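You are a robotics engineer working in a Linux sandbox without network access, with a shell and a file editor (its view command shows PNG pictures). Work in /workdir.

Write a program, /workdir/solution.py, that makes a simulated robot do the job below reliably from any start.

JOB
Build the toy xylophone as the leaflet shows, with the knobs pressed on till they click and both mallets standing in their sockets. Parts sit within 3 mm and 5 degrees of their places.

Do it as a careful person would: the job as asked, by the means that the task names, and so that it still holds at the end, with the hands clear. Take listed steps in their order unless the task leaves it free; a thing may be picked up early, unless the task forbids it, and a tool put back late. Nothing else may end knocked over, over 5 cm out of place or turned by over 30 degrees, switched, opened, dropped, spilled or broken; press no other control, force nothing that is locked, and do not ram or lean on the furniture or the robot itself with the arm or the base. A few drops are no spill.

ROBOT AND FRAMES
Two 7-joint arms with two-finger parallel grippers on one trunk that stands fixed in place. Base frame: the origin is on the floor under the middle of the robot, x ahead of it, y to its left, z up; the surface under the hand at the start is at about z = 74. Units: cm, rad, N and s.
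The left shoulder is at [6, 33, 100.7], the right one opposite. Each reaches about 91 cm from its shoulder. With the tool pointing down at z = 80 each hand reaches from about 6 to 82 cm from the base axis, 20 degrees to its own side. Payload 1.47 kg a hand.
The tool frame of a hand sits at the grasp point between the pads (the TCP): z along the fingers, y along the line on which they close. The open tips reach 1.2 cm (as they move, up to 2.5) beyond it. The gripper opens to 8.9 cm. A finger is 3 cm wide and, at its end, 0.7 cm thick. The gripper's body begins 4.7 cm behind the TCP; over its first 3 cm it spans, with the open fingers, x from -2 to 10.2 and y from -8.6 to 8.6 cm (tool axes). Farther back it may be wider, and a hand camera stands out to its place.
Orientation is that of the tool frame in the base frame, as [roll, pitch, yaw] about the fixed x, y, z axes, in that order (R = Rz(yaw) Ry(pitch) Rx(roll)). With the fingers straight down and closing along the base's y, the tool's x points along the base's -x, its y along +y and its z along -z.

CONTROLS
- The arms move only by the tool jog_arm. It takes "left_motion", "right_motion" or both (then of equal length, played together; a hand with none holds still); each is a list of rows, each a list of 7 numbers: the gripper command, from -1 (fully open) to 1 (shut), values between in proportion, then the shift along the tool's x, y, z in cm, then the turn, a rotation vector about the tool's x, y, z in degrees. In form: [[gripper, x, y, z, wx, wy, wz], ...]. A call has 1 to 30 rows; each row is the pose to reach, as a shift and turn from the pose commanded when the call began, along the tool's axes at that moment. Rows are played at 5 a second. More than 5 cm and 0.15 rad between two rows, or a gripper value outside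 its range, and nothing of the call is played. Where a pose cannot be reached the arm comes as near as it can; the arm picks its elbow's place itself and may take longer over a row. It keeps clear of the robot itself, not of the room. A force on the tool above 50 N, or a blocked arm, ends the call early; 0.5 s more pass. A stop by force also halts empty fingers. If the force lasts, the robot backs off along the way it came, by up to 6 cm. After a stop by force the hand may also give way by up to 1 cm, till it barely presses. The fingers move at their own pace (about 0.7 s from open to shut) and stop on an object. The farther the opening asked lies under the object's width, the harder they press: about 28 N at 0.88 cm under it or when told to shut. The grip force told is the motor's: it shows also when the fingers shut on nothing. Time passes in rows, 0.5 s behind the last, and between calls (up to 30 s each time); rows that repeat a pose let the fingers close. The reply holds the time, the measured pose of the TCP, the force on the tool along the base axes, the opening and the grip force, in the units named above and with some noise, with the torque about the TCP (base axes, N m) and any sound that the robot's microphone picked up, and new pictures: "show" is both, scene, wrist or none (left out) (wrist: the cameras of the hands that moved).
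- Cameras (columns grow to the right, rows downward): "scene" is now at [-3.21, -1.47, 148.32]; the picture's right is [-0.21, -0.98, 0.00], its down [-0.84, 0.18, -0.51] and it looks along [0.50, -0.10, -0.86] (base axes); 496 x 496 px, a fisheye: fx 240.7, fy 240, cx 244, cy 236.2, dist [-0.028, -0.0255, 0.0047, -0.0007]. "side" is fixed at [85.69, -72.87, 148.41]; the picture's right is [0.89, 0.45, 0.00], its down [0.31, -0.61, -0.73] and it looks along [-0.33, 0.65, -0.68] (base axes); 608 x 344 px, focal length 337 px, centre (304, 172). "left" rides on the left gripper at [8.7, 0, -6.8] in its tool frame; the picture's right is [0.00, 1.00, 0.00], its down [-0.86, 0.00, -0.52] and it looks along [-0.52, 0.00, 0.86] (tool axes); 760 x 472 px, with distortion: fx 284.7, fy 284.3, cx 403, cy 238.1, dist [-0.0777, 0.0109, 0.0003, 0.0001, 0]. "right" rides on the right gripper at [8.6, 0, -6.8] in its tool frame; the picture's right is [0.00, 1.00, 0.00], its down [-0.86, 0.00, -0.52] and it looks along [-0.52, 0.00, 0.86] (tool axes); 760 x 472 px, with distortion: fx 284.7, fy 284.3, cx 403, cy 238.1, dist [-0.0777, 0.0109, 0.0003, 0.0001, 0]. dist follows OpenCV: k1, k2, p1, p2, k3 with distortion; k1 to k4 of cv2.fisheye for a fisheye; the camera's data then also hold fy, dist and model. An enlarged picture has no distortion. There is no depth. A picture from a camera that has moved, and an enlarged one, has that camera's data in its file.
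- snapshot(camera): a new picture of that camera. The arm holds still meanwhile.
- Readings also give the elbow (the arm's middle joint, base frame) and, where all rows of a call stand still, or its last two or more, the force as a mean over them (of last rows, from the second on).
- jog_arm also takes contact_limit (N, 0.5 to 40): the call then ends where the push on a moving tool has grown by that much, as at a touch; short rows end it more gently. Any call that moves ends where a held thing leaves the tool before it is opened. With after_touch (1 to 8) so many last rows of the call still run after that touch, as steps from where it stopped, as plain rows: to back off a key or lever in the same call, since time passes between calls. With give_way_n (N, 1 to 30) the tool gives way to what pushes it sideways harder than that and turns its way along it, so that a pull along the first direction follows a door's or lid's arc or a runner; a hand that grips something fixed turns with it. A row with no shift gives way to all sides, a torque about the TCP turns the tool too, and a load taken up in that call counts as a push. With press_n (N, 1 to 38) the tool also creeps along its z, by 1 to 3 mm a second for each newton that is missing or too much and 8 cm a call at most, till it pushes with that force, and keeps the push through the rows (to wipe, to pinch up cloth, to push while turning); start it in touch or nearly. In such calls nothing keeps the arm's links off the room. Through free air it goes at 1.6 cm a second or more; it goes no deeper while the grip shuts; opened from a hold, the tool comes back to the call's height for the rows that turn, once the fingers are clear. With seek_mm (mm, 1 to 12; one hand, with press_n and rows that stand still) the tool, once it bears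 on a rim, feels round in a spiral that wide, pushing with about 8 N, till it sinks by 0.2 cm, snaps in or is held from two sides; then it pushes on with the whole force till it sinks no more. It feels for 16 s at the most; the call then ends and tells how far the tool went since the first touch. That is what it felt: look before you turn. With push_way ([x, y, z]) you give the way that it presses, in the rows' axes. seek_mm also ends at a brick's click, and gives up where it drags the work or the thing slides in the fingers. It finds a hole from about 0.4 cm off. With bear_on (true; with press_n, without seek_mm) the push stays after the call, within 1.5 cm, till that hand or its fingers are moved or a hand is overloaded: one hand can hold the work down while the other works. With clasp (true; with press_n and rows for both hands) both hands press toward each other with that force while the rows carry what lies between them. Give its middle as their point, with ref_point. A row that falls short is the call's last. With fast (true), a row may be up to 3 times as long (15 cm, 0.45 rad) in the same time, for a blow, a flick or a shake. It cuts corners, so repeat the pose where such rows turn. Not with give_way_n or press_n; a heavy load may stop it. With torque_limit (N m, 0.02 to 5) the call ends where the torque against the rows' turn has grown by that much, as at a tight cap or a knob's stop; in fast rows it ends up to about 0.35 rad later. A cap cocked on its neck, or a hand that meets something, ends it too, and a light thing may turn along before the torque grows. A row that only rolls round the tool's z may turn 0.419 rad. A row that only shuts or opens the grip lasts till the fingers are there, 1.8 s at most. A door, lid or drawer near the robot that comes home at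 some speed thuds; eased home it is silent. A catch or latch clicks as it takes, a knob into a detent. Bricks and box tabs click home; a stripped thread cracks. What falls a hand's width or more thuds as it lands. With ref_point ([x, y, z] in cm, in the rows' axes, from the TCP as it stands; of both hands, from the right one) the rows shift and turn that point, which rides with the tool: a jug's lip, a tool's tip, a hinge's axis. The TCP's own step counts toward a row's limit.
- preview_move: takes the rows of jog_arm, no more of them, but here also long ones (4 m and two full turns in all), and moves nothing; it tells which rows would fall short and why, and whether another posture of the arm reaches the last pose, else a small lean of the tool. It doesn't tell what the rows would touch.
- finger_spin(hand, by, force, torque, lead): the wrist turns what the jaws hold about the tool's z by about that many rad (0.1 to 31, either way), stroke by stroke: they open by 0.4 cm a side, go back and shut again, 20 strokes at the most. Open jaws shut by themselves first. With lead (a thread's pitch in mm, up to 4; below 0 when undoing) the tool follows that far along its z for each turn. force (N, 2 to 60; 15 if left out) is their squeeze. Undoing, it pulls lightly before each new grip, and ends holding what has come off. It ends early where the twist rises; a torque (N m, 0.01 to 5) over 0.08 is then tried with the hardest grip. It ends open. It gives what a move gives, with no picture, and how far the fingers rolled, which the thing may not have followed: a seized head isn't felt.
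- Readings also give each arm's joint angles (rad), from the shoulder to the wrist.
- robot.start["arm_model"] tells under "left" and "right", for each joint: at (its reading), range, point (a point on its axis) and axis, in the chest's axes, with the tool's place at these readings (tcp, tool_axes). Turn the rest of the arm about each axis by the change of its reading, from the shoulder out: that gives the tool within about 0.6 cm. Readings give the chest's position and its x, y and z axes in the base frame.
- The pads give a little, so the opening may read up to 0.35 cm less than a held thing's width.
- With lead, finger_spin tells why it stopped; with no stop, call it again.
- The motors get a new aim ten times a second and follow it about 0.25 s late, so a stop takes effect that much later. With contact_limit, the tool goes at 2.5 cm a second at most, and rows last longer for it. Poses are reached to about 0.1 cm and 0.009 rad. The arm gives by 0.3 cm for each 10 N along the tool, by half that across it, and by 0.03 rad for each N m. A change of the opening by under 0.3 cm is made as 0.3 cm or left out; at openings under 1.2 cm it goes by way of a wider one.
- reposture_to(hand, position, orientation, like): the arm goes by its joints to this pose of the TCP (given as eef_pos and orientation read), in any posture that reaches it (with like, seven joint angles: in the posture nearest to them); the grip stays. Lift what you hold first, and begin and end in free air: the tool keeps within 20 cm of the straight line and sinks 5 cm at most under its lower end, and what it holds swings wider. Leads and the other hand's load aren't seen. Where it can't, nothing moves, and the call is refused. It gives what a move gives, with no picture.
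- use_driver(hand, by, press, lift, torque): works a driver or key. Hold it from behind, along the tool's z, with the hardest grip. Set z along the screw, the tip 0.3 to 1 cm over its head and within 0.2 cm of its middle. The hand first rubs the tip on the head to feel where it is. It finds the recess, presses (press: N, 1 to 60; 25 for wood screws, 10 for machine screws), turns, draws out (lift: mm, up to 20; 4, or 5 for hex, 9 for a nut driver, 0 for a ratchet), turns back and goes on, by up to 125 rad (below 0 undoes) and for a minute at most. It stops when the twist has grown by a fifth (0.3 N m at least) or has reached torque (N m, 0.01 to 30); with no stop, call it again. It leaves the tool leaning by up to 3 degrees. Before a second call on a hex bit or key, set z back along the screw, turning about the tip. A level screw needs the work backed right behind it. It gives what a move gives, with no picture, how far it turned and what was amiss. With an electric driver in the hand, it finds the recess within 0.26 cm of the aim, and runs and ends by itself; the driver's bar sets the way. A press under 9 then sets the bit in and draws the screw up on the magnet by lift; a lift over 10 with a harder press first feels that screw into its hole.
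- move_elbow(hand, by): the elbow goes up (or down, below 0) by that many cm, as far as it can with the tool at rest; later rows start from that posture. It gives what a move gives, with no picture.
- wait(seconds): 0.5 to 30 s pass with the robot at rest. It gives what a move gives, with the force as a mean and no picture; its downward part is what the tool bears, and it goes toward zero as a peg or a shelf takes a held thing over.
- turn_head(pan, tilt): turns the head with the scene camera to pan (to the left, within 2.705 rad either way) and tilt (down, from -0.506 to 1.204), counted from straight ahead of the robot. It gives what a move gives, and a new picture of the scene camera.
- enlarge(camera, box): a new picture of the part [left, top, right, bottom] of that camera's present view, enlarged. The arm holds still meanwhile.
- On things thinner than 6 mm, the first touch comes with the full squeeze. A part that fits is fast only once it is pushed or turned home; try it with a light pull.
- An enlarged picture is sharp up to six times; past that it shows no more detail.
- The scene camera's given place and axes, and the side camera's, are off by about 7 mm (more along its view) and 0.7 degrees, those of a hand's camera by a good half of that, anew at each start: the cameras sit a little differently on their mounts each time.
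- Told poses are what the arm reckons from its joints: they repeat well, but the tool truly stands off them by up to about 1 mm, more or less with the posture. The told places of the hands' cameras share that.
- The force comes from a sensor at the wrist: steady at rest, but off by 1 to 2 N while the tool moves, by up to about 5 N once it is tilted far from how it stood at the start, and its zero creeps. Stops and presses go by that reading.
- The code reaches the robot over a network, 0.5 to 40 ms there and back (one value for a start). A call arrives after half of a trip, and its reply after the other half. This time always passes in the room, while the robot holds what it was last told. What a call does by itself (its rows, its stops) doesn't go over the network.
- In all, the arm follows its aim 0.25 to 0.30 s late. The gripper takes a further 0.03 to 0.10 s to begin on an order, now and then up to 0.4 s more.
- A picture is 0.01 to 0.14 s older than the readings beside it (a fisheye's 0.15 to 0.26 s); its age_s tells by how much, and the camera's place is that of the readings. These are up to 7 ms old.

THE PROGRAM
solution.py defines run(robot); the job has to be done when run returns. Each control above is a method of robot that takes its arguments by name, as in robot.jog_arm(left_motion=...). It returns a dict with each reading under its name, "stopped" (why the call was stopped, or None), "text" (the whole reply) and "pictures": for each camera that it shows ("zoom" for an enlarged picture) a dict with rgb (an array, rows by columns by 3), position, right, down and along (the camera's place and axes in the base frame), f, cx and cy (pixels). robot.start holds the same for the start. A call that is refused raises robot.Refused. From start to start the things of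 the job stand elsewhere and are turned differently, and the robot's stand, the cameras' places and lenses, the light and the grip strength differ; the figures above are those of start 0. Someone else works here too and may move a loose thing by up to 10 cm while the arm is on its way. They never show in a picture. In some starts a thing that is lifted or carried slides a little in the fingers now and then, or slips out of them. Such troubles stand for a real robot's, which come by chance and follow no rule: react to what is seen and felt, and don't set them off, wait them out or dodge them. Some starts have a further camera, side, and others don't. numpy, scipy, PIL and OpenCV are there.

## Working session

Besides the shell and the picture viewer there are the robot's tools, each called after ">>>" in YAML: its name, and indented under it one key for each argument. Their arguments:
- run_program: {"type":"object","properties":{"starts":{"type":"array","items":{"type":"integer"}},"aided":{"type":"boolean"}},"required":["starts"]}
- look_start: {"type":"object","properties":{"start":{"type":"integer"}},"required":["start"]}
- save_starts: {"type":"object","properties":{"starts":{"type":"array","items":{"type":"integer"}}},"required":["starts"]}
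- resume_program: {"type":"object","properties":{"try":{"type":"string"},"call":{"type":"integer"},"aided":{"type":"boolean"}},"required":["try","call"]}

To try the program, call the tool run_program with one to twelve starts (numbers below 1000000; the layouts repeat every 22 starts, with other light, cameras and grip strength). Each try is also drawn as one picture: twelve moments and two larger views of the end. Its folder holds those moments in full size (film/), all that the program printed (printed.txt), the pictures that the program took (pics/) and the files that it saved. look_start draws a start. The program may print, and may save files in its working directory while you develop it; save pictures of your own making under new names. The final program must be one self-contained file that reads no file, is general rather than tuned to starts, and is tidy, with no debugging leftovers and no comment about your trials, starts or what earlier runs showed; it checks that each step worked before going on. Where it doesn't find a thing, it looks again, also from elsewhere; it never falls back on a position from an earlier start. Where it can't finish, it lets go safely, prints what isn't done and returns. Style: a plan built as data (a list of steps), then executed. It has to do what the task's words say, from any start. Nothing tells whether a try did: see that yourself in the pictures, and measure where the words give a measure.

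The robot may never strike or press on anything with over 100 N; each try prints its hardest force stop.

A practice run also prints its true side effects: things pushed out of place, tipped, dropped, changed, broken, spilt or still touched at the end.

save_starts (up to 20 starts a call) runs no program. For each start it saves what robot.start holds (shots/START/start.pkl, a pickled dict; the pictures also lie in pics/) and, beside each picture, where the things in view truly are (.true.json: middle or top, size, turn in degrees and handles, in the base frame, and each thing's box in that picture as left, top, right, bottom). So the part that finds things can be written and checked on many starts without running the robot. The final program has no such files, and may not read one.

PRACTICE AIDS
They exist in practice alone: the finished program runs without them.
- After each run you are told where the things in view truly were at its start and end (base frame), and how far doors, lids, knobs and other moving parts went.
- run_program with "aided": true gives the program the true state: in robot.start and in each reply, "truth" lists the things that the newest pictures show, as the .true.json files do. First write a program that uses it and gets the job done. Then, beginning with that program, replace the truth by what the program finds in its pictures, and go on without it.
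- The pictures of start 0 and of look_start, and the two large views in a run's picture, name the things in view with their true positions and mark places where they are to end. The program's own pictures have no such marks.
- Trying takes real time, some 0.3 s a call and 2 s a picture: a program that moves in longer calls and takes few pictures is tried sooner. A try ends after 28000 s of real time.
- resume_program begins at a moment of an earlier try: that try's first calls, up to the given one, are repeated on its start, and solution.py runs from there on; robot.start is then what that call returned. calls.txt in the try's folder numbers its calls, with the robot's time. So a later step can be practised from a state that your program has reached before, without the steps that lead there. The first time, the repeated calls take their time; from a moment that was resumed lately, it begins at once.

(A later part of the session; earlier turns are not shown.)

```bash
cd /workdir && cat src/40_find.py src/50_arm.py
```

```text
# ---------------------------------------------------------------- finding things

def patches(view, materials, z, hidden):
    """The outlines of the patches of these colours, laid onto a level plane."""
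    mask = cv2.morphologyEx(view.mask(materials), cv2.MORPH_CLOSE, np.ones((3, 3), np.uint8))
    mask[view.silhouette(view.own + hidden, 5) > 0] = 0
    for contour in cv2.findContours(mask, cv2.RETR_EXTERNAL, cv2.CHAIN_APPROX_NONE)[0]:
        if len(contour) > 15:
            yield view.on_plane(contour[:, 0], z)[:, :2].clip(-200, 200).astype(np.float32)


def guesses(view, kind, solids, hidden):
    """Rough poses of such things, from patches of the right colour and size."""
    paints = {*kind.paints, *(solid.material for solid in solids[len(kind.solids):])} & set(HUES)
    if kind is LEAFLET:
        for patch in patches(view, paints, TABLE_Z, hidden):
            corners = cv2.approxPolyDP(patch, 0.8, True)[:, 0]
            for a, b in zip(corners, np.roll(corners, 1, 0)):
                if abs(norm(a - b) - 2 * kind.bounds[1, 1]) < 3 and abs(unit(a - b)[0]) < 0.6:
                    yield upright(*(a + b) / 2, TABLE_Z, np.arctan((b - a)[0] / (a - b)[1]))
        return
    mark = kind.solids[0]
    z = TABLE_Z + 0.5 * (kind is MALLET)
    size = (kind.bounds[1] - kind.bounds[0])[:2]
    for patch in patches(view, paints, z + mark.centre[2], hidden):
        centre, sides, angle = cv2.minAreaRect(patch)
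        slant = norm(centre - view.eye[:2]) / (view.eye[2] - z)
        excess = np.sort(sides)[::-1] - size
        if slant < 1.6 and (excess > -0.4 - 0.12 * size).all() and (excess < 1.5 + 3 * slant).all():
            yaw = (angle + 90 * (sides[0] < sides[1])) * DEG
            for turn in (0, np.pi) if kind.turns == 1 else (0,):
                yield upright(*centre, z, yaw + turn)


def clash(thing, others):
    """Whether the middle of a thing lies within another thing."""
    middle = apply(thing.pose, thing.solids[0].centre)
    return any(other.solids[0].distance(apply(inv(other.pose), middle)) < 0.5 for other in others)


def detect(views, kind, solids, others=(), seeds=(), hidden=()):
    """All things of a kind that the pictures show, apart from the other things, the surest first.

    `seeds` are further poses to try, and the scene `hidden` is left out of the search."""
    tries = [(norm(T[:3, 3] - view.eye), view, T) for view in views
             for T in (*guesses(view, kind, solids, list(hidden)), *seeds)]
    others = list(others)
    scene, found = [(thing.pose, thing.solids) for thing in others], []
    lean = 0.02 if kind is MALLET else 0.006
    for _, view, T in sorted(tries, key=lambda t: t[0]):
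        if clash(Thing(kind, T, solids), others + [thing for share, thing in found if share > 0.9]):
            continue
        estimate = resting(T, solids, (3, 3, 0.25, lean, lean, 0.3))
        fit([view], [estimate], scene)
        if estimate.share > kind.proof and estimate.doubt[:2].max() < 0.5:
            mark = solids[0].centre
            seen = view.project(apply(estimate.pose, mark))
            T = upright(*view.on_plane(seen, T[2, 3] + mark[2])[:2], T[2, 3], yaw_of(estimate.pose))
            found.append((estimate.share, Thing(kind, T @ pose(-mark * (1, 1, 0)), solids)))
    things = []
    for share, thing in sorted(found, key=lambda f: -f[0]):
        if not clash(thing, others + things):
            thing.share = share  #dbg
            things.append(thing)
    return things


def nearest(views, place):
    return sorted(views, key=lambda view: norm(view.eye - place))[:4]


def suspects(views, kind, scene, xs, ys):
    """Places where the pictures agree on a part's colours that no known thing accounts for."""
    zs = TABLE_Z + np.arange(-1.2, 8 + kind.bounds[1, 2] / 2, 0.8)
    points = grid(xs, ys, zs)
    shown, painted = np.zeros((2, len(points)))
    for view in views:
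        mask, hand = view.mask(kind.paints), view.silhouette(view.own, 6)
        row, column = np.nonzero(mask)
        _, known = cast(scene, view.eye, view.rays(np.c_[column, row]))
        mask[row, column] = ~np.isin(known, kind.paints)
        mask = cv2.morphologyEx(mask, cv2.MORPH_OPEN, np.ones((3, 3), np.uint8))
        shown += view.read(1 - hand, points)
        painted += view.read(cv2.dilate(mask, np.ones((3, 3), np.uint8)) * (1 - hand), points)
    agreed = (painted >= 2) & (painted > 0.7 * shown)
    labels, count = ndimage.label(agreed.reshape(len(xs), len(ys), -1), np.ones((3, 3, 3)))
    blobs = [np.nonzero(labels.ravel() == k + 1)[0] for k in range(count)]
    blobs.sort(key=lambda blob: -painted[blob].sum())
    return [np.average(points[blob], 0, (painted[blob] / shown[blob]) ** 4) for blob in blobs[:12]]


def along(axis, at):
    """A pose with its x along an axis and its y level."""
    return (upright(*at, np.arctan2(axis[1], axis[0]))
            @ pose(turn=(0, -np.arcsin(np.clip(axis[2], -1, 1)), 0)))


def attitudes(views, kind, place):
    """Rough poses of a part that passes through a place, lying any way."""
    k = np.arange(5000)
    rise = 1 - (2 * k + 1) / len(k)
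    axes = np.c_[np.sqrt(1 - rise ** 2)[:, None] * np.c_[np.cos(2.4 * k), np.sin(2.4 * k)], rise]
    spine = kind.spine(25)
    line = place + axes[:, None] * np.arange(-24, 25)[:, None] * norm(spine[1] - spine[0])
    paints = {*kind.paints, *(solid.material for solid in kind.solids if kind.round)}
    votes = sum(view.read(cv2.GaussianBlur(np.float32(view.mask(paints)), (0, 0), 2), line)
                for view in views)
    scores = np.lib.stride_tricks.sliding_window_view(votes, 25, 1).sum(2)
    best, poses = scores.max(), []
    while scores.max() > 0.85 * best and len(poses) < 18:
        k, first = np.unravel_index(scores.argmax(), scores.shape)
        scores[axes @ axes[k] > np.cos(45 * DEG)] = 0
        T = along(axes[k], line[k, first + 12])
        poses += ([T @ pose(turn=(0, np.pi / 2, 0))] if kind.round else
                  [T @ pose(turn=(roll * DEG, 0, 0)) for roll in (0, 45, 90)])
    return [T @ pose(-spine[12]) for T in poses]


def face_up(kind, T):
    """A pose that fills the same space, with a strip's face up, or a round part's y level."""
    if kind.round and abs(T[2, 2]) < 0.9999:
        return along(T[:3, 2], T[:3, 3]) @ pose(turn=(0, np.pi / 2, 0))
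    if T[2, 2] < 0 and kind in (KEEPER, *BARS):
        return T @ pose((0, 0, 1), (np.pi, 0, 0))
    return T


def at_rest(kind, T):
    """The nearest pose in which a part would lie still on a level top."""
    angle = np.arccos(np.clip(T[2, 2], -1, 1))
    angle = min((0, 86.5 * DEG) if kind is MALLET else (0, np.pi / 2, np.pi),
                key=lambda rest: abs(rest - angle))
    middle = apply(T, kind.bulk.centre)
    still = min((upright(*middle[:2], 0, yaw_of(T @ inv(U))) @ U for U in (
        kind.tipped(s * angle) for s in SIDES)), key=lambda U: apart(U, T)[1])
    foot = middle[2] - apply(still, kind.bulk.centre)[2]
    return raised(still, foot if foot > TABLE_Z + 0.7 else TABLE_Z + 0.5 * (
        kind is MALLET and angle == 0))


def buried(kind, T, scene):
    """How deep a part in this pose would reach into the table or into other things."""
    points = apply(T, kind.solids[0].skin)
    return max(TABLE_Z - kind.foot(T), *(-solid.distance(apply(inv(U), points)).min()
                                         for U, solids in scene for solid in solids
                                         if solid.material not in ("steel", "black")))


def locate(views, kind, scene, poses):
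    """The pose of a part that may lie any way, starting from rough poses, and how sure it is."""
    def judged(estimate, reaches, bonus):
        fit(views, [estimate], scene, reaches)
        T = estimate.pose
        whole = sum(match(view, T, kind.solids, [], 1).expected for view in views)
        merit = estimate.seen / (0.6 * estimate.expected + 0.4 * whole + 4)
        if VERBOSE: log("   ", bonus, estimate.share, merit, buried(kind, T, scene), apply(T, kind.bulk.centre), "tilt", np.arccos(min(1, T[2, 2])) / DEG, yaw_of(T) / DEG)  #dbg
        return merit + bonus - 2 * max(buried(kind, T, scene) - 0.2, 0), face_up(kind, T)

    fits = [judged(Estimate(T, (1, 1, 1, 0.3, 0.3, 0.3), kind.solids, T @ pose(kind.bulk.centre)),
                   (20, 10, 5, 3, 2), -0.06) for T in poses]
    for T in [at_rest(kind, T) for T in poses[:1] + [T for merit, T in fits if merit > 0.2]]:
        rise = 0.01 if kind.foot(T) < TABLE_Z + 0.6 else 0.3
        fits.append(judged(resting(T, kind.solids, (1, 1, rise, 0.001, 0.001, 0.3)), (6, 3, 2),
                           0.04 * (kind is KEEPER and T[2, 2] > 0.9)))
    return max(fits, key=lambda fitted: fitted[0])


class Clutter:
    """Heights of whatever else stands about: space is free where the table was seen through it."""
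    CELL, TALL = 0.5, 70.0
    XS, YS = np.arange(0, 110, CELL), np.arange(-85, 80, CELL)
    LEVELS = (0, *range(1, 14), *range(14, 32, 2))

    def __init__(self):
        self.cells = grid(self.XS, self.YS)
        self.heights = np.full(len(self.cells), self.TALL)

    def carve(self, view):
        clear = cv2.erode(view.mask(["table"]), np.ones((7, 7), np.uint8))
        clear = cv2.dilate(clear, np.ones((5, 5), np.uint8))
        clear[view.silhouette(view.own, 6) > 0] = 0
        for level in self.LEVELS:
            cells = np.nonzero(self.heights > level)[0]
            points = np.c_[self.cells[cells], np.full(len(cells), TABLE_Z + level)]
            self.heights[cells[view.read(clear, points) > 0]] = level

    def erase(self, thing):
        """Takes a known thing out of the map."""
        corners = apply(thing.pose, grid(*thing.kind.bounds.T))[:, :2]
        sides = ConvexHull(corners).equations
        self.heights[(self.cells @ sides[:, :2].T + sides[:, 2]).max(1) < 1.5] = 0

    def points(self):
        """Points on the surface of the clutter; beside the robot, walls are taken to run on."""
        heights = self.heights.reshape(len(self.XS), -1).copy()
        near = np.searchsorted(self.XS, (36, 44))
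        heights[:near[0]] = self.TALL * (heights[near[0]:near[1]] == self.TALL).all(0)
        heights = np.minimum(ndimage.grey_opening(heights, 2),
                             np.maximum(ndimage.grey_opening(heights, 9), 14))
        top, foot = heights.ravel(), ndimage.grey_erosion(heights, 3).ravel()
        return np.concatenate([np.c_[self.cells[on], np.full(on.sum(), TABLE_Z + z)]
                               for z in (*np.arange(1, 15, 0.5), *np.arange(15, self.TALL))
                               for on in [(foot <= z) & (z <= top)]])


# ---------------------------------------------------------------- the arms

STRETCH = 64.9          # from the shoulder to the wrist, at the most
WRIST_BACK, WRIST_SIDE = 24.7, 7.6
GIVE = 0.075            # cm for each N on the tool
HARDEST = 47.0          # N


class Chain:
    """The kinematics and the bulk of one arm."""

    def __init__(self, model, chest):
        self.at, self.limits = np.array(model["at"]), np.array(model["range"])
        self.points = apply(chest, model["point"])
        self.axes = unit(np.array(model["axis"])) @ chest[:3, :3].T
        home = pose(model["tcp"])
        home[:3, :3] = Rotation.from_matrix(np.array(model["tool_axes"]).T).as_matrix()
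        self.home, self.shoulder = chest @ home, self.points[0]
        self.outward = np.sign(self.shoulder[1])

    def forward(self, q):
        """A point on each joint's axis, those axes, and the pose of the tool."""
        T, points, axes = np.eye(4), np.empty((7, 3)), np.empty((7, 3))
        for k, (point, axis) in enumerate(zip(self.points, self.axes)):
            points[k], axes[k] = T[:3, :3] @ point + T[:3, 3], T[:3, :3] @ axis
            turn = pose(turn=axis * (q[k] - self.at[k]))
            turn[:3, 3] = point - turn[:3, :3] @ point
            T = T @ turn
        return points, axes, T @ self.home

    def follow(self, q, goal, margin=0.1):
        """The joints after the least motion to a pose.

        None if it is out of reach, near a joint's end, or near where the shoulder flips over."""
        for _ in range(12):
            points, axes, T = self.forward(q)
            error = np.r_[(goal[:3, 3] - T[:3, 3]) / 100,
                          cv2.Rodrigues(goal[:3, :3] @ T[:3, :3].T)[0].ravel()]
            if norm(error[:3]) < 5e-4 and norm(error[3:]) < 3e-3:
                free = (q > self.limits[:, 0] + margin) & (q < self.limits[:, 1] - margin)
                return q if free.all() and np.hypot(q[1], np.cos(q[2])) > 6 * margin else None
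            J = np.r_[np.cross(axes, T[:3, 3] - points).T / 100, axes.T]
            step = J.T @ np.linalg.solve(J @ J.T + 2e-5 * np.eye(6), error)
            q = q + step / max(1, norm(step) / 0.4)
        return None

    def balls(self, q):
        """Balls (x, y, z, radius) that hold the links."""
        points, axes, T = self.forward(q)
        shoulder, upper, elbow, wrist = points[[1, 2, 3, 5]]
        back = axes[4] * (axes[4] @ (elbow - wrist))
        flange = T[:3, 3] - WRIST_BACK * T[:3, 2]
        knuckle, joint = self.outward * axes[3], self.outward * axes[5]
        balls = [(*(shoulder + s * (upper - shoulder)), 6.0) for s in (0.3, 0.6, 0.9)]
        balls += [(*elbow, 5.8), (*(elbow + 7.5 * knuckle), 5.8), (*wrist, 5.0),
                  (*((flange + wrist) / 2), 4.8), (*(flange - T[:3, 2]), 5.0),
                  (*(flange + 3 * T[:3, 2]), 4.6)]
        balls += [(*(wrist + s * back + out * knuckle), 5.2)
                  for s, out in ((0.88, 8), (0.78, 7), (0.72, 2), (0.6, 0), (0.5, 0))]
        balls += [(*(wrist + s * back + out * joint), 4.4)
                  for s, out in ((0.4, 0.5), (0.3, 2.5), (0.2, 5.5), (0.1, 7), (0, 7))]
        return np.array(balls)

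    def stretch(self, T):
        """The least distance from shoulder to wrist, and the last joint's angle, at a pose."""
        x, y, z = (T[:3, 3] - self.shoulder) @ T[:3, :3]
        return np.hypot(z - WRIST_BACK, np.hypot(x, y) - WRIST_SIDE), np.arctan2(y, x)

    def outward_of(self, T):
        """The level way from the shoulder to the flange."""
        return (T[:3, 3] - WRIST_BACK * T[:3, 2] - self.shoulder) * (1, 1, 0)

    def strain(self, T):
        """How awkward a pose is; infinite where it is out of reach."""
        stretch, roll = self.stretch(T)
        if stretch > STRETCH - 0.4 or abs(roll) > 160 * DEG:
            return np.inf
        return (0.1 * max(stretch - 60, 0) ** 2 + max(abs(roll) / DEG - 80, 0) / 40
                + 0.15 * max(30 - norm(self.outward_of(T)), 0))

    def drawn_in(self, T):
        """The pose, moved toward the shoulder as far as it is out of reach."""
        for _ in range(3):
            excess = max(self.stretch(T)[0] - STRETCH + 0.6, 0)
            T = shifted(T, -excess * unit(self.outward_of(T)))
        return T

    def line(self, A, B):
        """Rows from one pose to another, turning the way round that the wrist allows."""
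        ends = []
        for T in (A, B):
            yaw, pitch, roll = tool_angles(T)
            bearing = np.arctan2(*self.outward_of(T)[1::-1])
            ends.append(np.r_[T[:3, 3], bearing + wrap(yaw - bearing), pitch, roll])
        way = ends[1] - ends[0]
        rows = int(max(norm(way[:3]) / 4, np.abs(way[3:]).sum() / 0.14)) + 1
        return [tool(v[:3], *v[3:]) for v in np.linspace(*ends, rows + 1)[1:]]

    def posture(self, T, swivel=0.0):
        """Joint angles for a pose, with the elbow up, or swung inward by the swivel."""
        q = np.array([-swivel, -0.2, swivel, 2.0, 0, 1.2, 0])
        for row in self.line(self.forward(q)[2], T):
            q = q if q is None else self.follow(q, row)
        return q


class Obstacles:
    """Points that an arm has to keep clear of."""
    AMPLE = 1.5
    MARGINS = {"hand": 0.4}

    def __init__(self, points):
        self.points, self.tree = points, cKDTree(points, balanced_tree=False)

    def room(self, T, solids):
        """How far solids at the pose T stay from the obstacles, at most AMPLE."""
        centres, least = apply(T, [solid.centre for solid in solids]), self.AMPLE
        nearest = self.tree.query(centres, distance_upper_bound=20)[0]
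        for solid, centre, distance in zip(solids, centres, nearest):
            margin = self.MARGINS.get(solid.material, 0)
            reach = solid.radius + margin + max(least, 0)
            if centre[2] - reach < TABLE_Z > apply(T, solid.points)[:, 2].min() - 2 * margin:
                return -1.0
            if distance < reach:
                near = self.points[self.tree.query_ball_point(centre, reach)]
                least = min(least, solid.distance(apply(inv(T), near)).min() - margin)
        return least

    def spare(self, chain, q):
        """How far the links of an arm stay from the obstacles and the table."""
        balls = chain.balls(q)
        nearest = self.tree.query(balls[:, :3], distance_upper_bound=9)[0]
        return (np.minimum(nearest, balls[:, 2] - TABLE_Z) - balls[:, 3]).min()

    def drive(self, chain, q, poses, solids, room, care=1.0):
        """The joints after going through the poses; None if it falls short or comes too near."""
        if q is None or any(self.room(blend(A, B, s), solids) < room
                            for A, B in zip(poses, poses[1:]) for s in (1, 2 / 3, 1 / 3)):
            return None
        least = 0.8 * care if care > 0.5 else min(0.2, self.spare(chain, q) - 0.2)
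        for T in poses[1:]:
            q = chain.follow(q, T, 0.1 * care)
            if q is None or self.spare(chain, q) < least:
                return None
        return q

    def route(self, chain, q, A, B, solids, care=1.0):
        """Rows that lead clear from A to B, and the joints at their end, or None for both.

        With less care, the margins to the obstacles and to the joints' ends are narrower."""
        room = min(self.room(A, solids), self.room(B, solids)) - 0.1
        room = np.clip(room, 0.3 * care - 0.25, 0.6 * care + 0.3)
        top = max(A[2, 3], B[2, 3])
        ways = [[raised(A, up * (A[2, 3] < 100)), raised(B, up * (B[2, 3] < 100))] for up in (3, 9)]
        for z in (top + up for up in (0, 6, 12, 20) if top + up < 116):
            a, b = raised(A, z - A[2, 3]), raised(B, z - B[2, 3])
            middle = chain.line(a, b)
            middle = middle[len(middle) // 2]
            ways += [[a, b], [a, shifted(middle, (44 - middle[0, 3], -0.3 * middle[1, 3], 0)), b]]
        for way in [[]] * bool(apart(A, B)[0] < 4) + ways:
            stops = [A, *map(chain.drawn_in, way), B]
            poses = [A] + [row for a, b in zip(stops, stops[1:]) for row in chain.line(a, b) + [b]]
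            end = self.drive(chain, q, poses, solids, room, care)
            if end is not None:
                return poses[1:], end
        return None, None

    def reach(self, chain, q, A, B, solids):
        return None if q is None else self.route(chain, q, A, B, solids)[1]

    def swing(self, chain, q, end, solids):
        """Postures that lead clear to the last one, if need be by way of an upright upper arm."""
        least = min(self.spare(chain, q), 0.5) - 0.2
        for way in ([end], [np.r_[q[0], 0, q[2], end[3:]], end]):
            if all(self.spare(chain, p) > least and self.room(chain.forward(p)[2], solids) > 0.5
                   for a, b in zip([q] + way, way) for p in np.linspace(a, b, 30)[1:]):
                return way
        return []


class Arm:
    """One arm with its hand and camera. `aim` is the pose last commanded."""

    def __init__(self, robot, side):
        self.robot, self.side = robot, side
        chest = pose(robot.start["chest position"])
        chest[:3, :3] = Rotation.from_matrix(np.array(robot.start["chest axes"]).T).as_matrix()
        self.chain = Chain(robot.start["arm_model"][side], chest)
        self.rest = tool((41, 33, 110) if side == "left" else (38, -42, 110), 0)
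        self.mount, self.gain, self.clicks = np.eye(4), None, 0
        self.read(robot.start)
        self.aim, self.opening = self.measured, OPEN

    def read(self, reply):
        self.measured = pose(reply[f"{self.side}_eef_pos"])
        angles = reply[f"{self.side}_orientation"]
        self.measured[:3, :3] = Rotation.from_euler("xyz", angles).as_matrix()
        self.joints = np.array(reply[f"{self.side}_joint angles"])
        self.gap = float(np.clip(reply[f"{self.side}_finger_gap"], 0, OPEN))
        self.force = np.array(reply[f"{self.side}_contact_force"])
        self.reply = reply
        self.clicks += any(line.startswith("heard") and ("snap" in line or "click" in line)
                           for line in reply["text"].splitlines())
        note(self, reply)  #dbg

    def play(self, poses, **options):
        """Goes through the poses; tells whether it got to the last one without a stop."""
        for k in range(0, len(poses), 30):
            rows = [[1 - 2 * self.opening / OPEN, *step[:3], *step[3:] / DEG]
                    for step in (twist(inv(self.aim) @ T) for T in poses[k:k + 30])]
            self.read(self.robot.jog_arm(**{f"{self.side}_motion": rows}, **options))
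            self.aim = poses[k + len(rows) - 1]
            if self.reply["stopped"] or "out of reach" in self.reply["text"]:
                self.aim = self.measured
                return False
        return True

    def glide(self, goal, step=1.0, **options):
        """Goes straight to a near pose in short rows."""
        distance, angle = apart(self.aim, goal)
        rows = int(max(distance / step, angle / 0.06)) + 1
        return self.play([blend(self.aim, goal, (k + 1) / rows) for k in range(rows)], **options)

    def feel(self, goal, limit, step):
        """Goes straight to a pose, but stops at a touch; tells how far it fell short."""
        start = self.aim
        if self.glide(goal, step, contact_limit=limit):
            return 0.0
        way = goal[:3, 3] - start[:3, 3]
        share = np.clip((self.measured[:3, 3] - start[:3, 3]) @ way / (way @ way), 0, 1)
        if "row's line" in (self.reply["stopped"] or ""):
            self.aim = blend(start, goal, share)
        return (1 - share) * norm(way)

    def press(self, unloaded):
        """Pushes down ever harder till it hears a click, and lets up; tells whether it heard one.

        A loaded arm tends away from its shoulder, so the aim yields to keep the push straight."""
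        start, clicks = self.aim, self.clicks
        way = -UP - 0.4 * unit(self.chain.outward_of(start))
        for _ in range(16):
            push = self.force - unloaded
            log(" press", push, self.measured[:3, 3])  #dbg
            if self.clicks > clicks or norm(self.force) > HARDEST:
                break
            more = np.clip(HARDEST + 1 - norm(self.force), 2, 6)
            step = GIVE * (more * way + 0.6 * push * (1, 1, 0))
            if not self.play([shifted(self.aim, step)] * 2):
                break
        self.glide(start, 0.7)
        return self.clicks > clicks

    def grip(self, opening):
        self.opening = opening
        self.play([self.aim] * 2)

    def take_posture(self, joints):
        T = self.chain.forward(joints)[2]
        angles = Rotation.from_matrix(T[:3, :3]).as_euler("xyz")
        try:
            self.read(self.robot.reposture_to(hand=self.side, position=list(T[:3, 3]),
                                              orientation=list(angles), like=list(joints)))
        except self.robot.Refused as refusal:
            raise NoWay(f"the {self.side} arm cannot change its posture: {refusal}") from None
        self.aim = self.measured if self.reply["stopped"] else T

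    def look(self):
        self.play([self.aim] * 2, show="wrist")
        view = View(self.reply["pictures"][self.side], self.gain, self.mount, self.gap)
        self.gain = view.gain
        keep(self, self.reply["pictures"][self.side])  #dbg
        return view

    def skin(self):
        """Points round the whole arm, at a safe distance."""
        hand = [(*apply(self.aim, at), 6.0) for at in ((0, 0, -2), (0, 0, -11), (7, 0, -9))]
        balls = np.r_[self.chain.balls(self.joints), hand]
        ways = unit(grid(*[np.linspace(-1, 1, 6)] * 3))
        return (balls[:, None, :3] + (balls[:, None, 3:] + 2.5) * ways).reshape(-1, 3)
```

```bash
cd /workdir && cat src/70_scene.py src/75_plan.py
```

```text
# ---------------------------------------------------------------- the workplace

SURVEY_PLACES = ((58, 33), (77, 33), (73, 5), (53, 5))
SURVEY_SHIFTS = ((0, 0), (-6, 7), (-14, -5), (2, -7))
STUDY_SHIFTS = ((-12, 0), (-3, 11), (2, 0), (-3, -11))
WORK_AREA = np.arange(22, 101, 0.6), np.arange(-62, 66, 0.6)


class Workplace:
    """The two arms, and what is known of the table."""

    def __init__(self, robot):
        self.arms = [Arm(robot, side) for side in ("left", "right")]
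        self.things, self.base, self.seated = [], None, []
        self.clutter, self.clutter_points = Clutter(), np.zeros((0, 3))

    def scene(self, *without):
        return [(thing.pose, thing.solids) for thing in self.things if thing not in without]

    def obstacles(self, arm, *without):
        return Obstacles(np.concatenate(
            [self.clutter_points] + [other.skin() for other in self.arms if other is not arm]
            + [thing.skin for thing in self.things if thing not in without]))

    def travel(self, arm, goal, held=None, load=()):
        """Takes a hand through free air; `load` is the bulk of what it holds."""
        solids = hand_solids(max(arm.gap, arm.opening)) + CAMERA_BODY + list(load)
        obstacles = self.obstacles(arm, held)
        for care in (1, 0.6, 0.2):
            rows, end = obstacles.route(arm.chain, arm.joints, arm.aim, goal, solids, care)
            if rows:
                if care < 1: log("  care", care)  #dbg
                if not arm.play(rows):
                    raise Trouble(f"the {arm.side} arm was stopped: {arm.reply['stopped']}")
                if np.abs(end - arm.joints).max() > 0.12: log("  joints off", end, arm.joints)  #dbg
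                return
        raise NoWay(f"the {arm.side} arm finds no clear way")

    def park(self, arm, swivel=0.0):
        """Takes an arm to its place of rest, by its joints if the hand finds no way."""
        joints, solids = arm.chain.posture(arm.rest, swivel), hand_solids(arm.gap) + CAMERA_BODY
        if apart(arm.aim, arm.rest)[0] > 1:
            with contextlib.suppress(NoWay):
                self.travel(arm, arm.rest)
        while np.abs(joints - arm.joints).max() > 0.05:
            way = self.obstacles(arm).swing(arm.chain, arm.joints, joints, solids)
            if len(way) != 1 or arm.aim[2, 3] < 109: log("  swing", arm.side, len(way), arm.joints, arm.aim[:3, 3])  #dbg
            if way or arm.aim[2, 3] > arm.rest[2, 3] - 1:
                for posture in way or [joints]:
                    arm.take_posture(posture)
                return
            self.travel(arm, arm.chain.drawn_in(shifted(arm.aim, (-1, 0, 3))))

    def look_down(self, arm, x, y, heights=(112,)):
        """A picture straight down, with the fingers shut out of the way; none if out of reach."""
        T = tool((0, 0, 0), 0, 31 * DEG)
        arm.opening = 0.0
        for z in heights:
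            with contextlib.suppress(NoWay):
                self.travel(arm, arm.chain.drawn_in(shifted(T, (x, y, z) - (T @ CAMERA)[:3, 3])))
                return [arm.look()]
        return []

    def calibrate(self, arm, views):
        """Finds how the camera sits on the hand, from three pictures of the base."""
        found = detect(views, BASE, BASE.solids)
        if not found:
            return False
        centre, close = found[0].place, []
        bearing = np.arctan2(*(centre - arm.chain.shoulder)[1::-1])
        arm.opening = OPEN
        for yaw in bearing + arm.chain.outward * np.array([105, 0, -105]) * DEG:
            aside = 3 * np.array([np.cos(yaw), np.sin(yaw)])
            self.travel(arm, arm.chain.drawn_in(tool((*centre[:2] + aside, TABLE_Z + 20), yaw)))
            close.append(arm.look())
        base = resting(found[0].pose, BASE.solids, (3, 3, 0.01, 0.001, 0.001, 0.3))
        mount = Estimate(np.eye(4), [0.5] * 3 + [0.005] * 3)
        fit(close, [base], [], (20, 12, 6, 3, 2), mount)
        log("mount", arm.side, twist(mount.pose) * [1, 1, 1, 57.3, 57.3, 57.3], base.pose[:3, 3], yaw_of(base.pose) / DEG, base.share)  #dbg
        views += close
        if base.share > 0.8:
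            arm.mount = mount.pose
        for view in views:
            view.pose = view.told @ arm.mount
        return base.share > 0.8

    def map(self, views):
        self.clutter = Clutter()
        for view in views:
            self.clutter.carve(view)
        for thing in self.things:
            self.clutter.erase(thing)
        self.clutter_points = self.clutter.points()

    def look_round(self, arm, attempt):
        """Pictures of an arm's side of the table, from other places at each attempt."""
        dx, dy = SURVEY_SHIFTS[attempt % len(SURVEY_SHIFTS)]
        return [view for x, y in SURVEY_PLACES
                for view in self.look_down(arm, x + dx, arm.chain.outward * (y + dy))]

    def take_stock(self, views):
        """Finds the base and all that stands upright on the table."""
        known, self.things = self.things, []
        for kind in (BASE, LEAFLET, HOLDER, *PARTS):
            if not self.missing(kind):
                continue
            solids = self.base.solids if kind is BASE and self.base else list(kind.solids)
            self.things += detect(
                views, kind, solids, self.things,
                [thing.pose for thing in known if thing.kind is kind and thing.tidy],
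                [(self.base.pose @ seat, kind.solids) for seated, seat in self.seated
                 if seated is kind])[:self.missing(kind)]
            if not self.things:
                self.things = known
                raise Trouble("the base was not found")
            self.base = self.things[0]
        log("stock", [k.name for k in (BASE, LEAFLET, HOLDER, *PARTS) if self.missing(k)], "base", self.base.share, [(t.kind.name, t.place[:2].round(1)) for t in self.things if known and not any(o.kind is t.kind and norm(o.place - t.place) < 1 for o in known)])  #dbg

    def get_ready(self):
        """Calibrates both cameras and takes stock."""
        views = []
        for arm in self.arms:
            arm.take_posture(arm.chain.posture(arm.rest))
        for arm in self.arms:
            own = [arm.look()]
            for attempt in range(len(SURVEY_SHIFTS)):
                self.clutter_points = np.zeros((0, 3))
                own += self.look_round(arm, attempt)
                self.map(views + own)
                if self.calibrate(arm, own):
                    break
            else:
                raise Trouble("the base was not found")
            self.park(arm)
            views += own
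        self.take_stock(views)
        self.map(views)

    def sight_base(self, views, *parts, without=()):
        """Fits the base anew, and with it the estimates of some parts; gives its seen pose."""
        base = self.base
        seen = resting(base.pose, base.solids, (1, 1, 0.1, 0.003, 0.003, 0.05))
        fit(views, [*parts, seen], self.scene(base, *without), WIDE_SEARCH)
        log("  base", seen.share, seen.change[:3])  #dbg
        if seen.share < BASE.proof:
            raise Trouble("the base is not where it was")
        base.pose = upright(*seen.pose[:2, 3], TABLE_Z, yaw_of(seen.pose))
        return seen.pose

    def study(self, kind, guess, survey):
        """Looks at a part from all round, to locate it better."""
        place = apply(guess, kind.bulk.centre)
        arm = self.arms[int(place[1] < 0)]
        heights = np.array([98, 104]) + 0.55 * kind.bounds[1, 2]
        close = [view for dx, dy in STUDY_SHIFTS
                 for view in self.look_down(arm, place[0] + dx, place[1] + dy, heights)]
        self.park(arm)
        if close and self.base.solids[0].distance(apply(inv(self.base.pose), place)) < 8:
            with contextlib.suppress(Trouble):
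                self.sight_base(close)
        views = nearest(close + survey, place)
        around = [at + np.arange(-3, 3, 0.3) for at in place[:2]]
        place = (suspects(views, kind, self.scene(), *around) + [place])[0]
        return locate(views, kind, self.scene(), [guess, *attitudes(views, kind, place)])

    def search(self, step, survey, guesses):
        """Looks for the missing parts of a step on the table and on the xylophone."""
        kind, scene, studied = step.kind, self.scene(), []
        fitted = [Thing(kind, self.base.pose @ seat, []) for seated, seat in self.seated
                  if seated is kind]
        starts = [(apply(T, kind.bulk.centre), [T]) for T in guesses + self.free_seats(step)]
        starts += [(place, attitudes(nearest(survey, place), kind, place))
                   for place in suspects(survey, kind, scene, *WORK_AREA)]
        leads = [locate(nearest(survey, place), kind, scene, poses) for place, poses in starts if poses]
        leads.sort(key=lambda lead: -lead[0])
        log(" leads", *[f"{m:.2f}@{apply(T, kind.bulk.centre).round(0)}" for m, T in leads[:8]])  #dbg
        for merit, T in leads:
            if not self.missing(kind) or merit < 0.3 or len(studied) > kind.count:
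                break
            rough = Thing(kind, T, kind.solids)
            if not rough.among(studied + self.things + fitted):
                studied.append(rough)
                merit, T = self.study(kind, T, survey)
                thing = Thing(kind, T, kind.solids)
                log(" study", rough.place, "merit", merit, thing.place, "tilt", np.arccos(min(1, T[2, 2])) / DEG, "yaw", yaw_of(T) / DEG, "tidy", thing.tidy, true_of(kind, thing.place))  #dbg
                if merit > kind.proof and not thing.among(self.things + fitted):
                    self.things.append(thing)

    def look_again(self, step, attempt, doubted=None):
        """Looks the table over anew; of this step's parts it trusts only those that lie as before.

        Other things that it misses are still kept clear of."""
        survey = []
        for arm in self.arms:
            self.park(arm)
        for arm in self.arms:
            survey += [arm.look(), *self.look_round(arm, attempt)]
            self.park(arm)
        known = list(self.things)
        trusted = [thing for thing in known if thing.tidy and thing is not doubted]
        self.take_stock(survey)
        unsure = [thing for thing in self.things if thing.kind is step.kind and not thing.among(trusted)]
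        self.things = [thing for thing in self.things if thing not in unsure]
        for thing in [thing for thing in known if not thing.among(self.things + unsure)]:
            if self.missing(thing.kind):
                (unsure if thing.kind is step.kind else self.things).append(thing)
        self.map(survey)
        if self.missing(step.kind):
            self.search(step, survey, [thing.pose for thing in unsure])
            self.map(survey)

    def missing(self, kind):
        """How many things of a kind are neither fitted nor found."""
        return (kind.count - sum(thing.kind is kind for thing in self.things)
                - sum(seated is kind for seated, _ in self.seated))

    def free_seats(self, step):
        """The poses of the seats of a step that are still empty."""
        return [self.base.pose @ seat for seat in step.seats if not any(
            kind is step.kind and norm((seat - taken)[:3, 3]) < 1 for kind, taken in self.seated)]

    def book(self, thing, seat):
        """From now on a part belongs to the base."""
        self.things.remove(thing)
        self.seated.append((thing.kind, seat))
        self.base.solids += [solid.moved(seat) for solid in thing.solids]


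# ---------------------------------------------------------------- choosing a way to carry a part

HOVER = 6.0                 # the distance from which the hand looks at a part before it takes it
SIGHT = 3.0                 # the height over its posts at which a part is first lined up
SWIVELS = (0.0, 0.35, 0.7, -0.35)
SLACKS = (1.4, 0.8)         # how much wider than a part the fingers open to take it
RELEASE_SLACK = 0.7
LEAST_ROOM = 0.15
EASY = 9.0                  # a move that costs more is better made by way of a bare spot


@dataclass
class Hold:
    """How the hand takes a part: poses of the tool in the frame of the part.

    A skewed hand turns the part as it shuts, from the pose `before` to the pose `after`."""
    cost: float
    before: np.ndarray
    after: np.ndarray
    width: float            # between the pads, once they are shut
    span: float             # between the pads, as they meet the part
    slants: tuple = (0, 1)  # the hand may come and go straight up (0), or aslant as it points (1)


def top_hold(kind, cost, offset, pitch, roll=0.0, skew=0.0, slants=Hold.slants):
    """A hold on the sides of an upright part."""
    tip, half = tip_of(kind.width), kind.width / 2
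    T = pose(turn=(roll, 0, 0)) @ tool((0, 0, 0), 0, pitch)
    pad = apply(T, grid(np.linspace(-1.5, 1.5, 16), [0], np.linspace(tip - 4.2, tip, 22)))
    lowest = kind.grip[0] if not roll else 0.1 + (half + 0.68) * abs(np.sin(roll))
    lift = lowest - pad[:, 2].min()
    patch = pad[pad[:, 2] + lift < kind.grip[1]]
    T = shifted(T, (*-patch.mean(0)[:2], lift))
    span = kind.width / np.cos(skew) + (np.ptp(patch[:, 0]) + 0.4) * abs(np.tan(skew))
    return Hold(cost, upright(offset, 0, 0, skew) @ T, pose((offset, 0, 0)) @ T, kind.width, span,
                slants)


def square_holds(kind):
    """Holds that are true enough to seat a part, and in which the camera sees an end of it."""
    holds = [top_hold(kind, 0.25 * rank + 0.6 * (pitch / 15) ** 2, offset, pitch * DEG, slants=(0,))
             for rank, offset in enumerate(kind.offsets) for pitch in (0, 10, 20, 30, 40)]
    ends = [(s * (kind.bounds[1, 0] - 0.4), 0, kind.bounds[1, 2]) for s in SIDES]
    return [hold for hold in holds if kind.round or any(
        -0.8 < down / ahead < 0.6 for _, down, ahead in apply(inv(hold.after @ CAMERA), ends))]


def rough_holds(kind, dice=None):
    """Holds that will do to fetch a part from a far or cramped place; dice scatter them."""
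    holds = []
    rolls = (0,) if kind.round else (0, 10, -10, 18, -18)[:5 if kind.width < 2 else 3]
    skews = (0,) if kind.round else (0, 12, -12, 24, -24, 36, -36, 48, -48)
    for angles in itertools.product(range(-20, 61, 10), rolls, skews):
        pitch, roll, skew = angles + (dice.uniform(-5, 5, 3) if dice else np.zeros(3))
        reach = max(kind.bounds[1, 0] - 1.1 - kind.width / 2 * abs(np.tan(skew * DEG)), 0)
        cost = (pitch / 35) ** 2 + abs(roll) / 4 + (abs(skew) / 10) ** 1.3
        holds += [top_hold(kind, cost + abs(offset) / 4, offset, *np.radians([pitch, roll, skew]))
                  for offset in np.linspace(-reach, reach, 2 * int(reach / 1.5) + 1)]
    return holds


def pinch_holds(kind, pitches=range(0, 360, 15), sideways=(0, -0.6, 0.6, -1.1, 1.1)):
    """Holds for a toppled part, which may lie near the edge or the end of the pads."""
    width = kind.pinch.width
    return [Hold(abs(aside) + 3 * (0.8 - depth), T, T, width, width)
            for place, pitch, aside, depth in itertools.product(
                kind.pinch.places, pitches, sideways, (0.8, 0.5))
            for T in [place @ tool((0, 0, 0), 0, pitch * DEG)
                      @ pose((aside, 0, depth - tip_of(width)))]]


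@dataclass
class Move:
    """A way to carry a thing from the pose `start` to the pose `goal`."""
    cost: float
    arm: Arm
    hold: Hold
    thing: Thing
    start: np.ndarray
    opening: float
    goal: np.ndarray = None
    step: Step = None
    swivel: float = 0.0
    slant: float = 0.0

    def pick(self, back=0.0):
        """The pose of the tool as it takes the part, or so far back on its way there."""
        T = self.start @ self.hold.before
        return shifted(T, back * unit(UP - self.slant * T[:3, 2]))

    @property
    def place(self):
        return raised(self.goal @ self.hold.after, self.step.drop)


def withdrawn(T, step):
    """Where the tool goes after it has let go of a part at the pose T."""
    return T @ pose((0, 0, -SIGHT)) if step is LAY_DOWN else raised(T, step.lead + SIGHT - step.drop)


def hand_cost(arm, obstacles, T, opening):
    """How awkward and how cramped a pose of the hand is; infinite where it is impossible."""
    if not -0.75 < T[2, 0] < 0.97 or abs(T[2, 1]) > -1.15 * T[2, 2]:
        return np.inf
    strain = max(arm.chain.strain(T), arm.chain.strain(raised(T, HOVER)))
    if strain == np.inf:
        return strain
    room = obstacles.room(T, hand_solids(opening) + CAMERA_BODY)
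    return strain + 1 + T[2, 2] + 1.2 / room if room > LEAST_ROOM else np.inf


def akin(A, B):
    distance, angle = apart(A, B)
    return distance < 2.5 and angle < 9 * DEG


class Planner:
    """Finds moves that the arms can make without touching anything, as things stand now.

    After several setbacks it gives the less handy holds a chance, too."""

    def __init__(self, workplace, setbacks=0):
        self.arms = workplace.arms
        self.obstacles = functools.lru_cache(maxsize=None)(workplace.obstacles)
        self.dice, self.whim = np.random.default_rng(setbacks), np.clip(setbacks - 1, 0, 3)

    def picks(self, arm, hold, things):
        """The ways to take one of the things with this hold."""
        for thing in things:
            for T in thing.kind.alike(thing.pose):
                cost, opening = min(
                    (hand_cost(arm, self.obstacles(arm), T @ hold.before, hold.span + slack) - slack,
                     hold.span + slack) for slack in SLACKS)
                if cost < np.inf:
                    cost += hold.cost + self.whim * self.dice.random()
                    yield Move(cost, arm, hold, thing, T, opening)

    def places(self, arm, hold, things, goals, step):
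        """The goals at which a part, so held, can be let go, with their costs."""
        obstacles = self.obstacles(arm, *[thing for thing in things if not thing.tidy])
        costs = [(hand_cost(arm, obstacles, raised(T @ hold.after, step.drop),
                            hold.width + RELEASE_SLACK), T) for T in goals]
        return sorted((place for place in costs if place[0] < np.inf), key=lambda place: place[0])

    def moves(self, things, holds, goals, step):
        """Moves whose two ends are possible, the easiest first."""
        groups = [list(self.picks(arm, hold, things)) for arm in self.arms for hold in holds]
        groups = sorted(filter(None, groups), key=lambda picks: min(pick.cost for pick in picks))
        ends = ((picks, places) for picks in groups[:400]
                if (places := self.places(picks[0].arm, picks[0].hold, things, goals, step)))
        moves = [replace(pick, goal=goal, step=step,
                         cost=pick.cost + cost + 0.01 * norm(goal[:3, 3] - pick.thing.place))
                 for picks, places in itertools.islice(ends, 40)
                 for cost, goal in places[:40] for pick in picks]
        return sorted(moves, key=lambda move: move.cost)

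    def rehearse(self, move):
        """Goes through a move in thought and sets its details; tells the pose at which it fails."""
        arm, chain, hold, step = move.arm, move.arm.chain, move.hold, move.step
        pick, place = move.pick(), move.place
        above, away = raised(place, step.lead + SIGHT - step.drop), withdrawn(place, step)
        wide = hand_solids(move.opening) + CAMERA_BODY
        narrow = hand_solids(hold.width + RELEASE_SLACK) + CAMERA_BODY
        load = [move.thing.kind.bulk.moved(inv(hold.after))]
        before, after = self.obstacles(arm), self.obstacles(arm, move.thing)
        room = 0.3 if hold.span > hold.width else min(after.room(move.pick(0.1), load) - 0.1, 0.3)
        blame = pick
        for move.slant, move.swivel in itertools.product(hold.slants, SWIVELS):
            lift = [move.pick(back) for back in (0.4, 0.8, 1.5, 2.5, 4, HOVER)]
            if any(before.room(T, wide) < LEAST_ROOM or after.room(T, load) < room for T in lift):
                continue
            hover = lift[-1]
            q = before.reach(chain, chain.posture(arm.rest, move.swivel), arm.rest, hover, wide)
            q = before.drive(chain, q, [hover, pick, hover], wide, LEAST_ROOM)
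            blame = blame if q is None else place
            q = after.reach(chain, q, hover, above, narrow + load)
            q = after.drive(chain, q, [above, place, away], narrow, LEAST_ROOM)
            if after.reach(chain, q, away, arm.rest, narrow) is not None:
                return None
        return blame

    def best(self, things, holds, goals, step):
        """The easiest move that takes one of the things to one of the goals, or None."""
        failed = []
        for move in self.moves(things, holds, goals, step)[:3000]:
            if not any(arm is move.arm and (akin(T, move.pick()) or akin(T, move.place))
                       for arm, T in failed):
                failed.append((move.arm, self.rehearse(move)))
                if failed[-1][1] is None:
                    return move
                if len(failed) > 40:
                    break
        return None

    def spots(self, things, holds, seats, step, lean=0.0):
        """Bare places on the table from which a part, lying so, is easily brought to a seat."""
        kind = step.kind
        ways = [(hold.cost + cost, arm, hold) for arm in self.arms for hold in holds
                for cost, _ in self.places(arm, hold, things, seats, step)[:1]]
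        yaws = np.arange(12 if lean else 1 if kind.round else 6) * np.pi / 6
        spots = [upright(x, y, TABLE_Z, yaw) @ kind.tipped(lean)
                 for x, y, yaw in grid(np.arange(30, 72, 5), np.arange(-42, 43, 6), yaws)]
        spine = kind.spine(15)
        for _, arm, hold in sorted(ways, key=lambda way: way[0])[:6]:
            obstacles = self.obstacles(arm)
            good = [T for T in spots if apply(T, spine)[:, 0].min() > 25
                    and obstacles.tree.query(apply(T, spine))[0].min() > kind.width / 2 + 2.5
                    and min(hand_cost(arm, obstacles, U @ hold.before, hold.width + SLACKS[0])
                            for U in kind.alike(T)[::max(kind.turns // 6, 1)]) < 1.8 + 2 * lean]
            if good:
                return good
        return []

    def rescue(self, thing, seats, step):
        """A move that brings a fallen part nearer to standing upright on a bare spot.

        A mallet goes into its socket from a spot on which it lies the right way."""
        kind = thing.kind
        if kind is MALLET:
            holds = pinch_holds(kind, (-30, -45), (1.1,))
            return self.best([thing], holds, seats, step) or self.best(
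                [thing], pinch_holds(kind),
                self.spots([thing], holds, seats, step, kind.pinch.leans[0] * DEG)[::7], LAY_DOWN)
        spots = self.spots([thing], square_holds(kind), seats, step)
        spots.sort(key=lambda T: norm(T[:3, 3] - thing.place))
        spots = [T for spot in spots[::len(spots) // 12 + 1]
                 for T in kind.alike(spot)[::max(kind.turns // 6, 1)]]
        ways = [] if thing.toppled else [(rough_holds(kind), 0)]
        for holds, lean in ways + [(pinch_holds(kind), lean) for lean in kind.pinch.leans]:
            goals = [T @ kind.tipped(s * lean * DEG) for T in spots for s in SIDES]
            if move := self.best([thing], holds, goals, LAY_DOWN):
                return move
        return None

    def choose(self, things, seats, step):
        """The next move: a part to its seat, or else to a spot from which that is easier."""
        kind, holds = step.kind, square_holds(step.kind)
        seats = [T for seat in seats for T in kind.alike(seat)]
        for thing in things:
            if not thing.tidy and (move := self.rescue(thing, seats, step)):
                return move
        things = [thing for thing in things if thing.tidy]
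        direct = self.best(things, holds, seats, step)
        fresh = [thing for thing in things if not (direct and thing.fetched)]
        if fresh and kind is not MALLET and (direct is None or direct.cost > EASY):
            spots = [T for spot in self.spots(fresh, holds, seats, step) for T in kind.alike(spot)]
            for dice in [None] + [self.dice] * 3 * (direct is None):
                if move := self.best(fresh, rough_holds(kind, dice), spots, LAY_DOWN):
                    return move
        return direct
```

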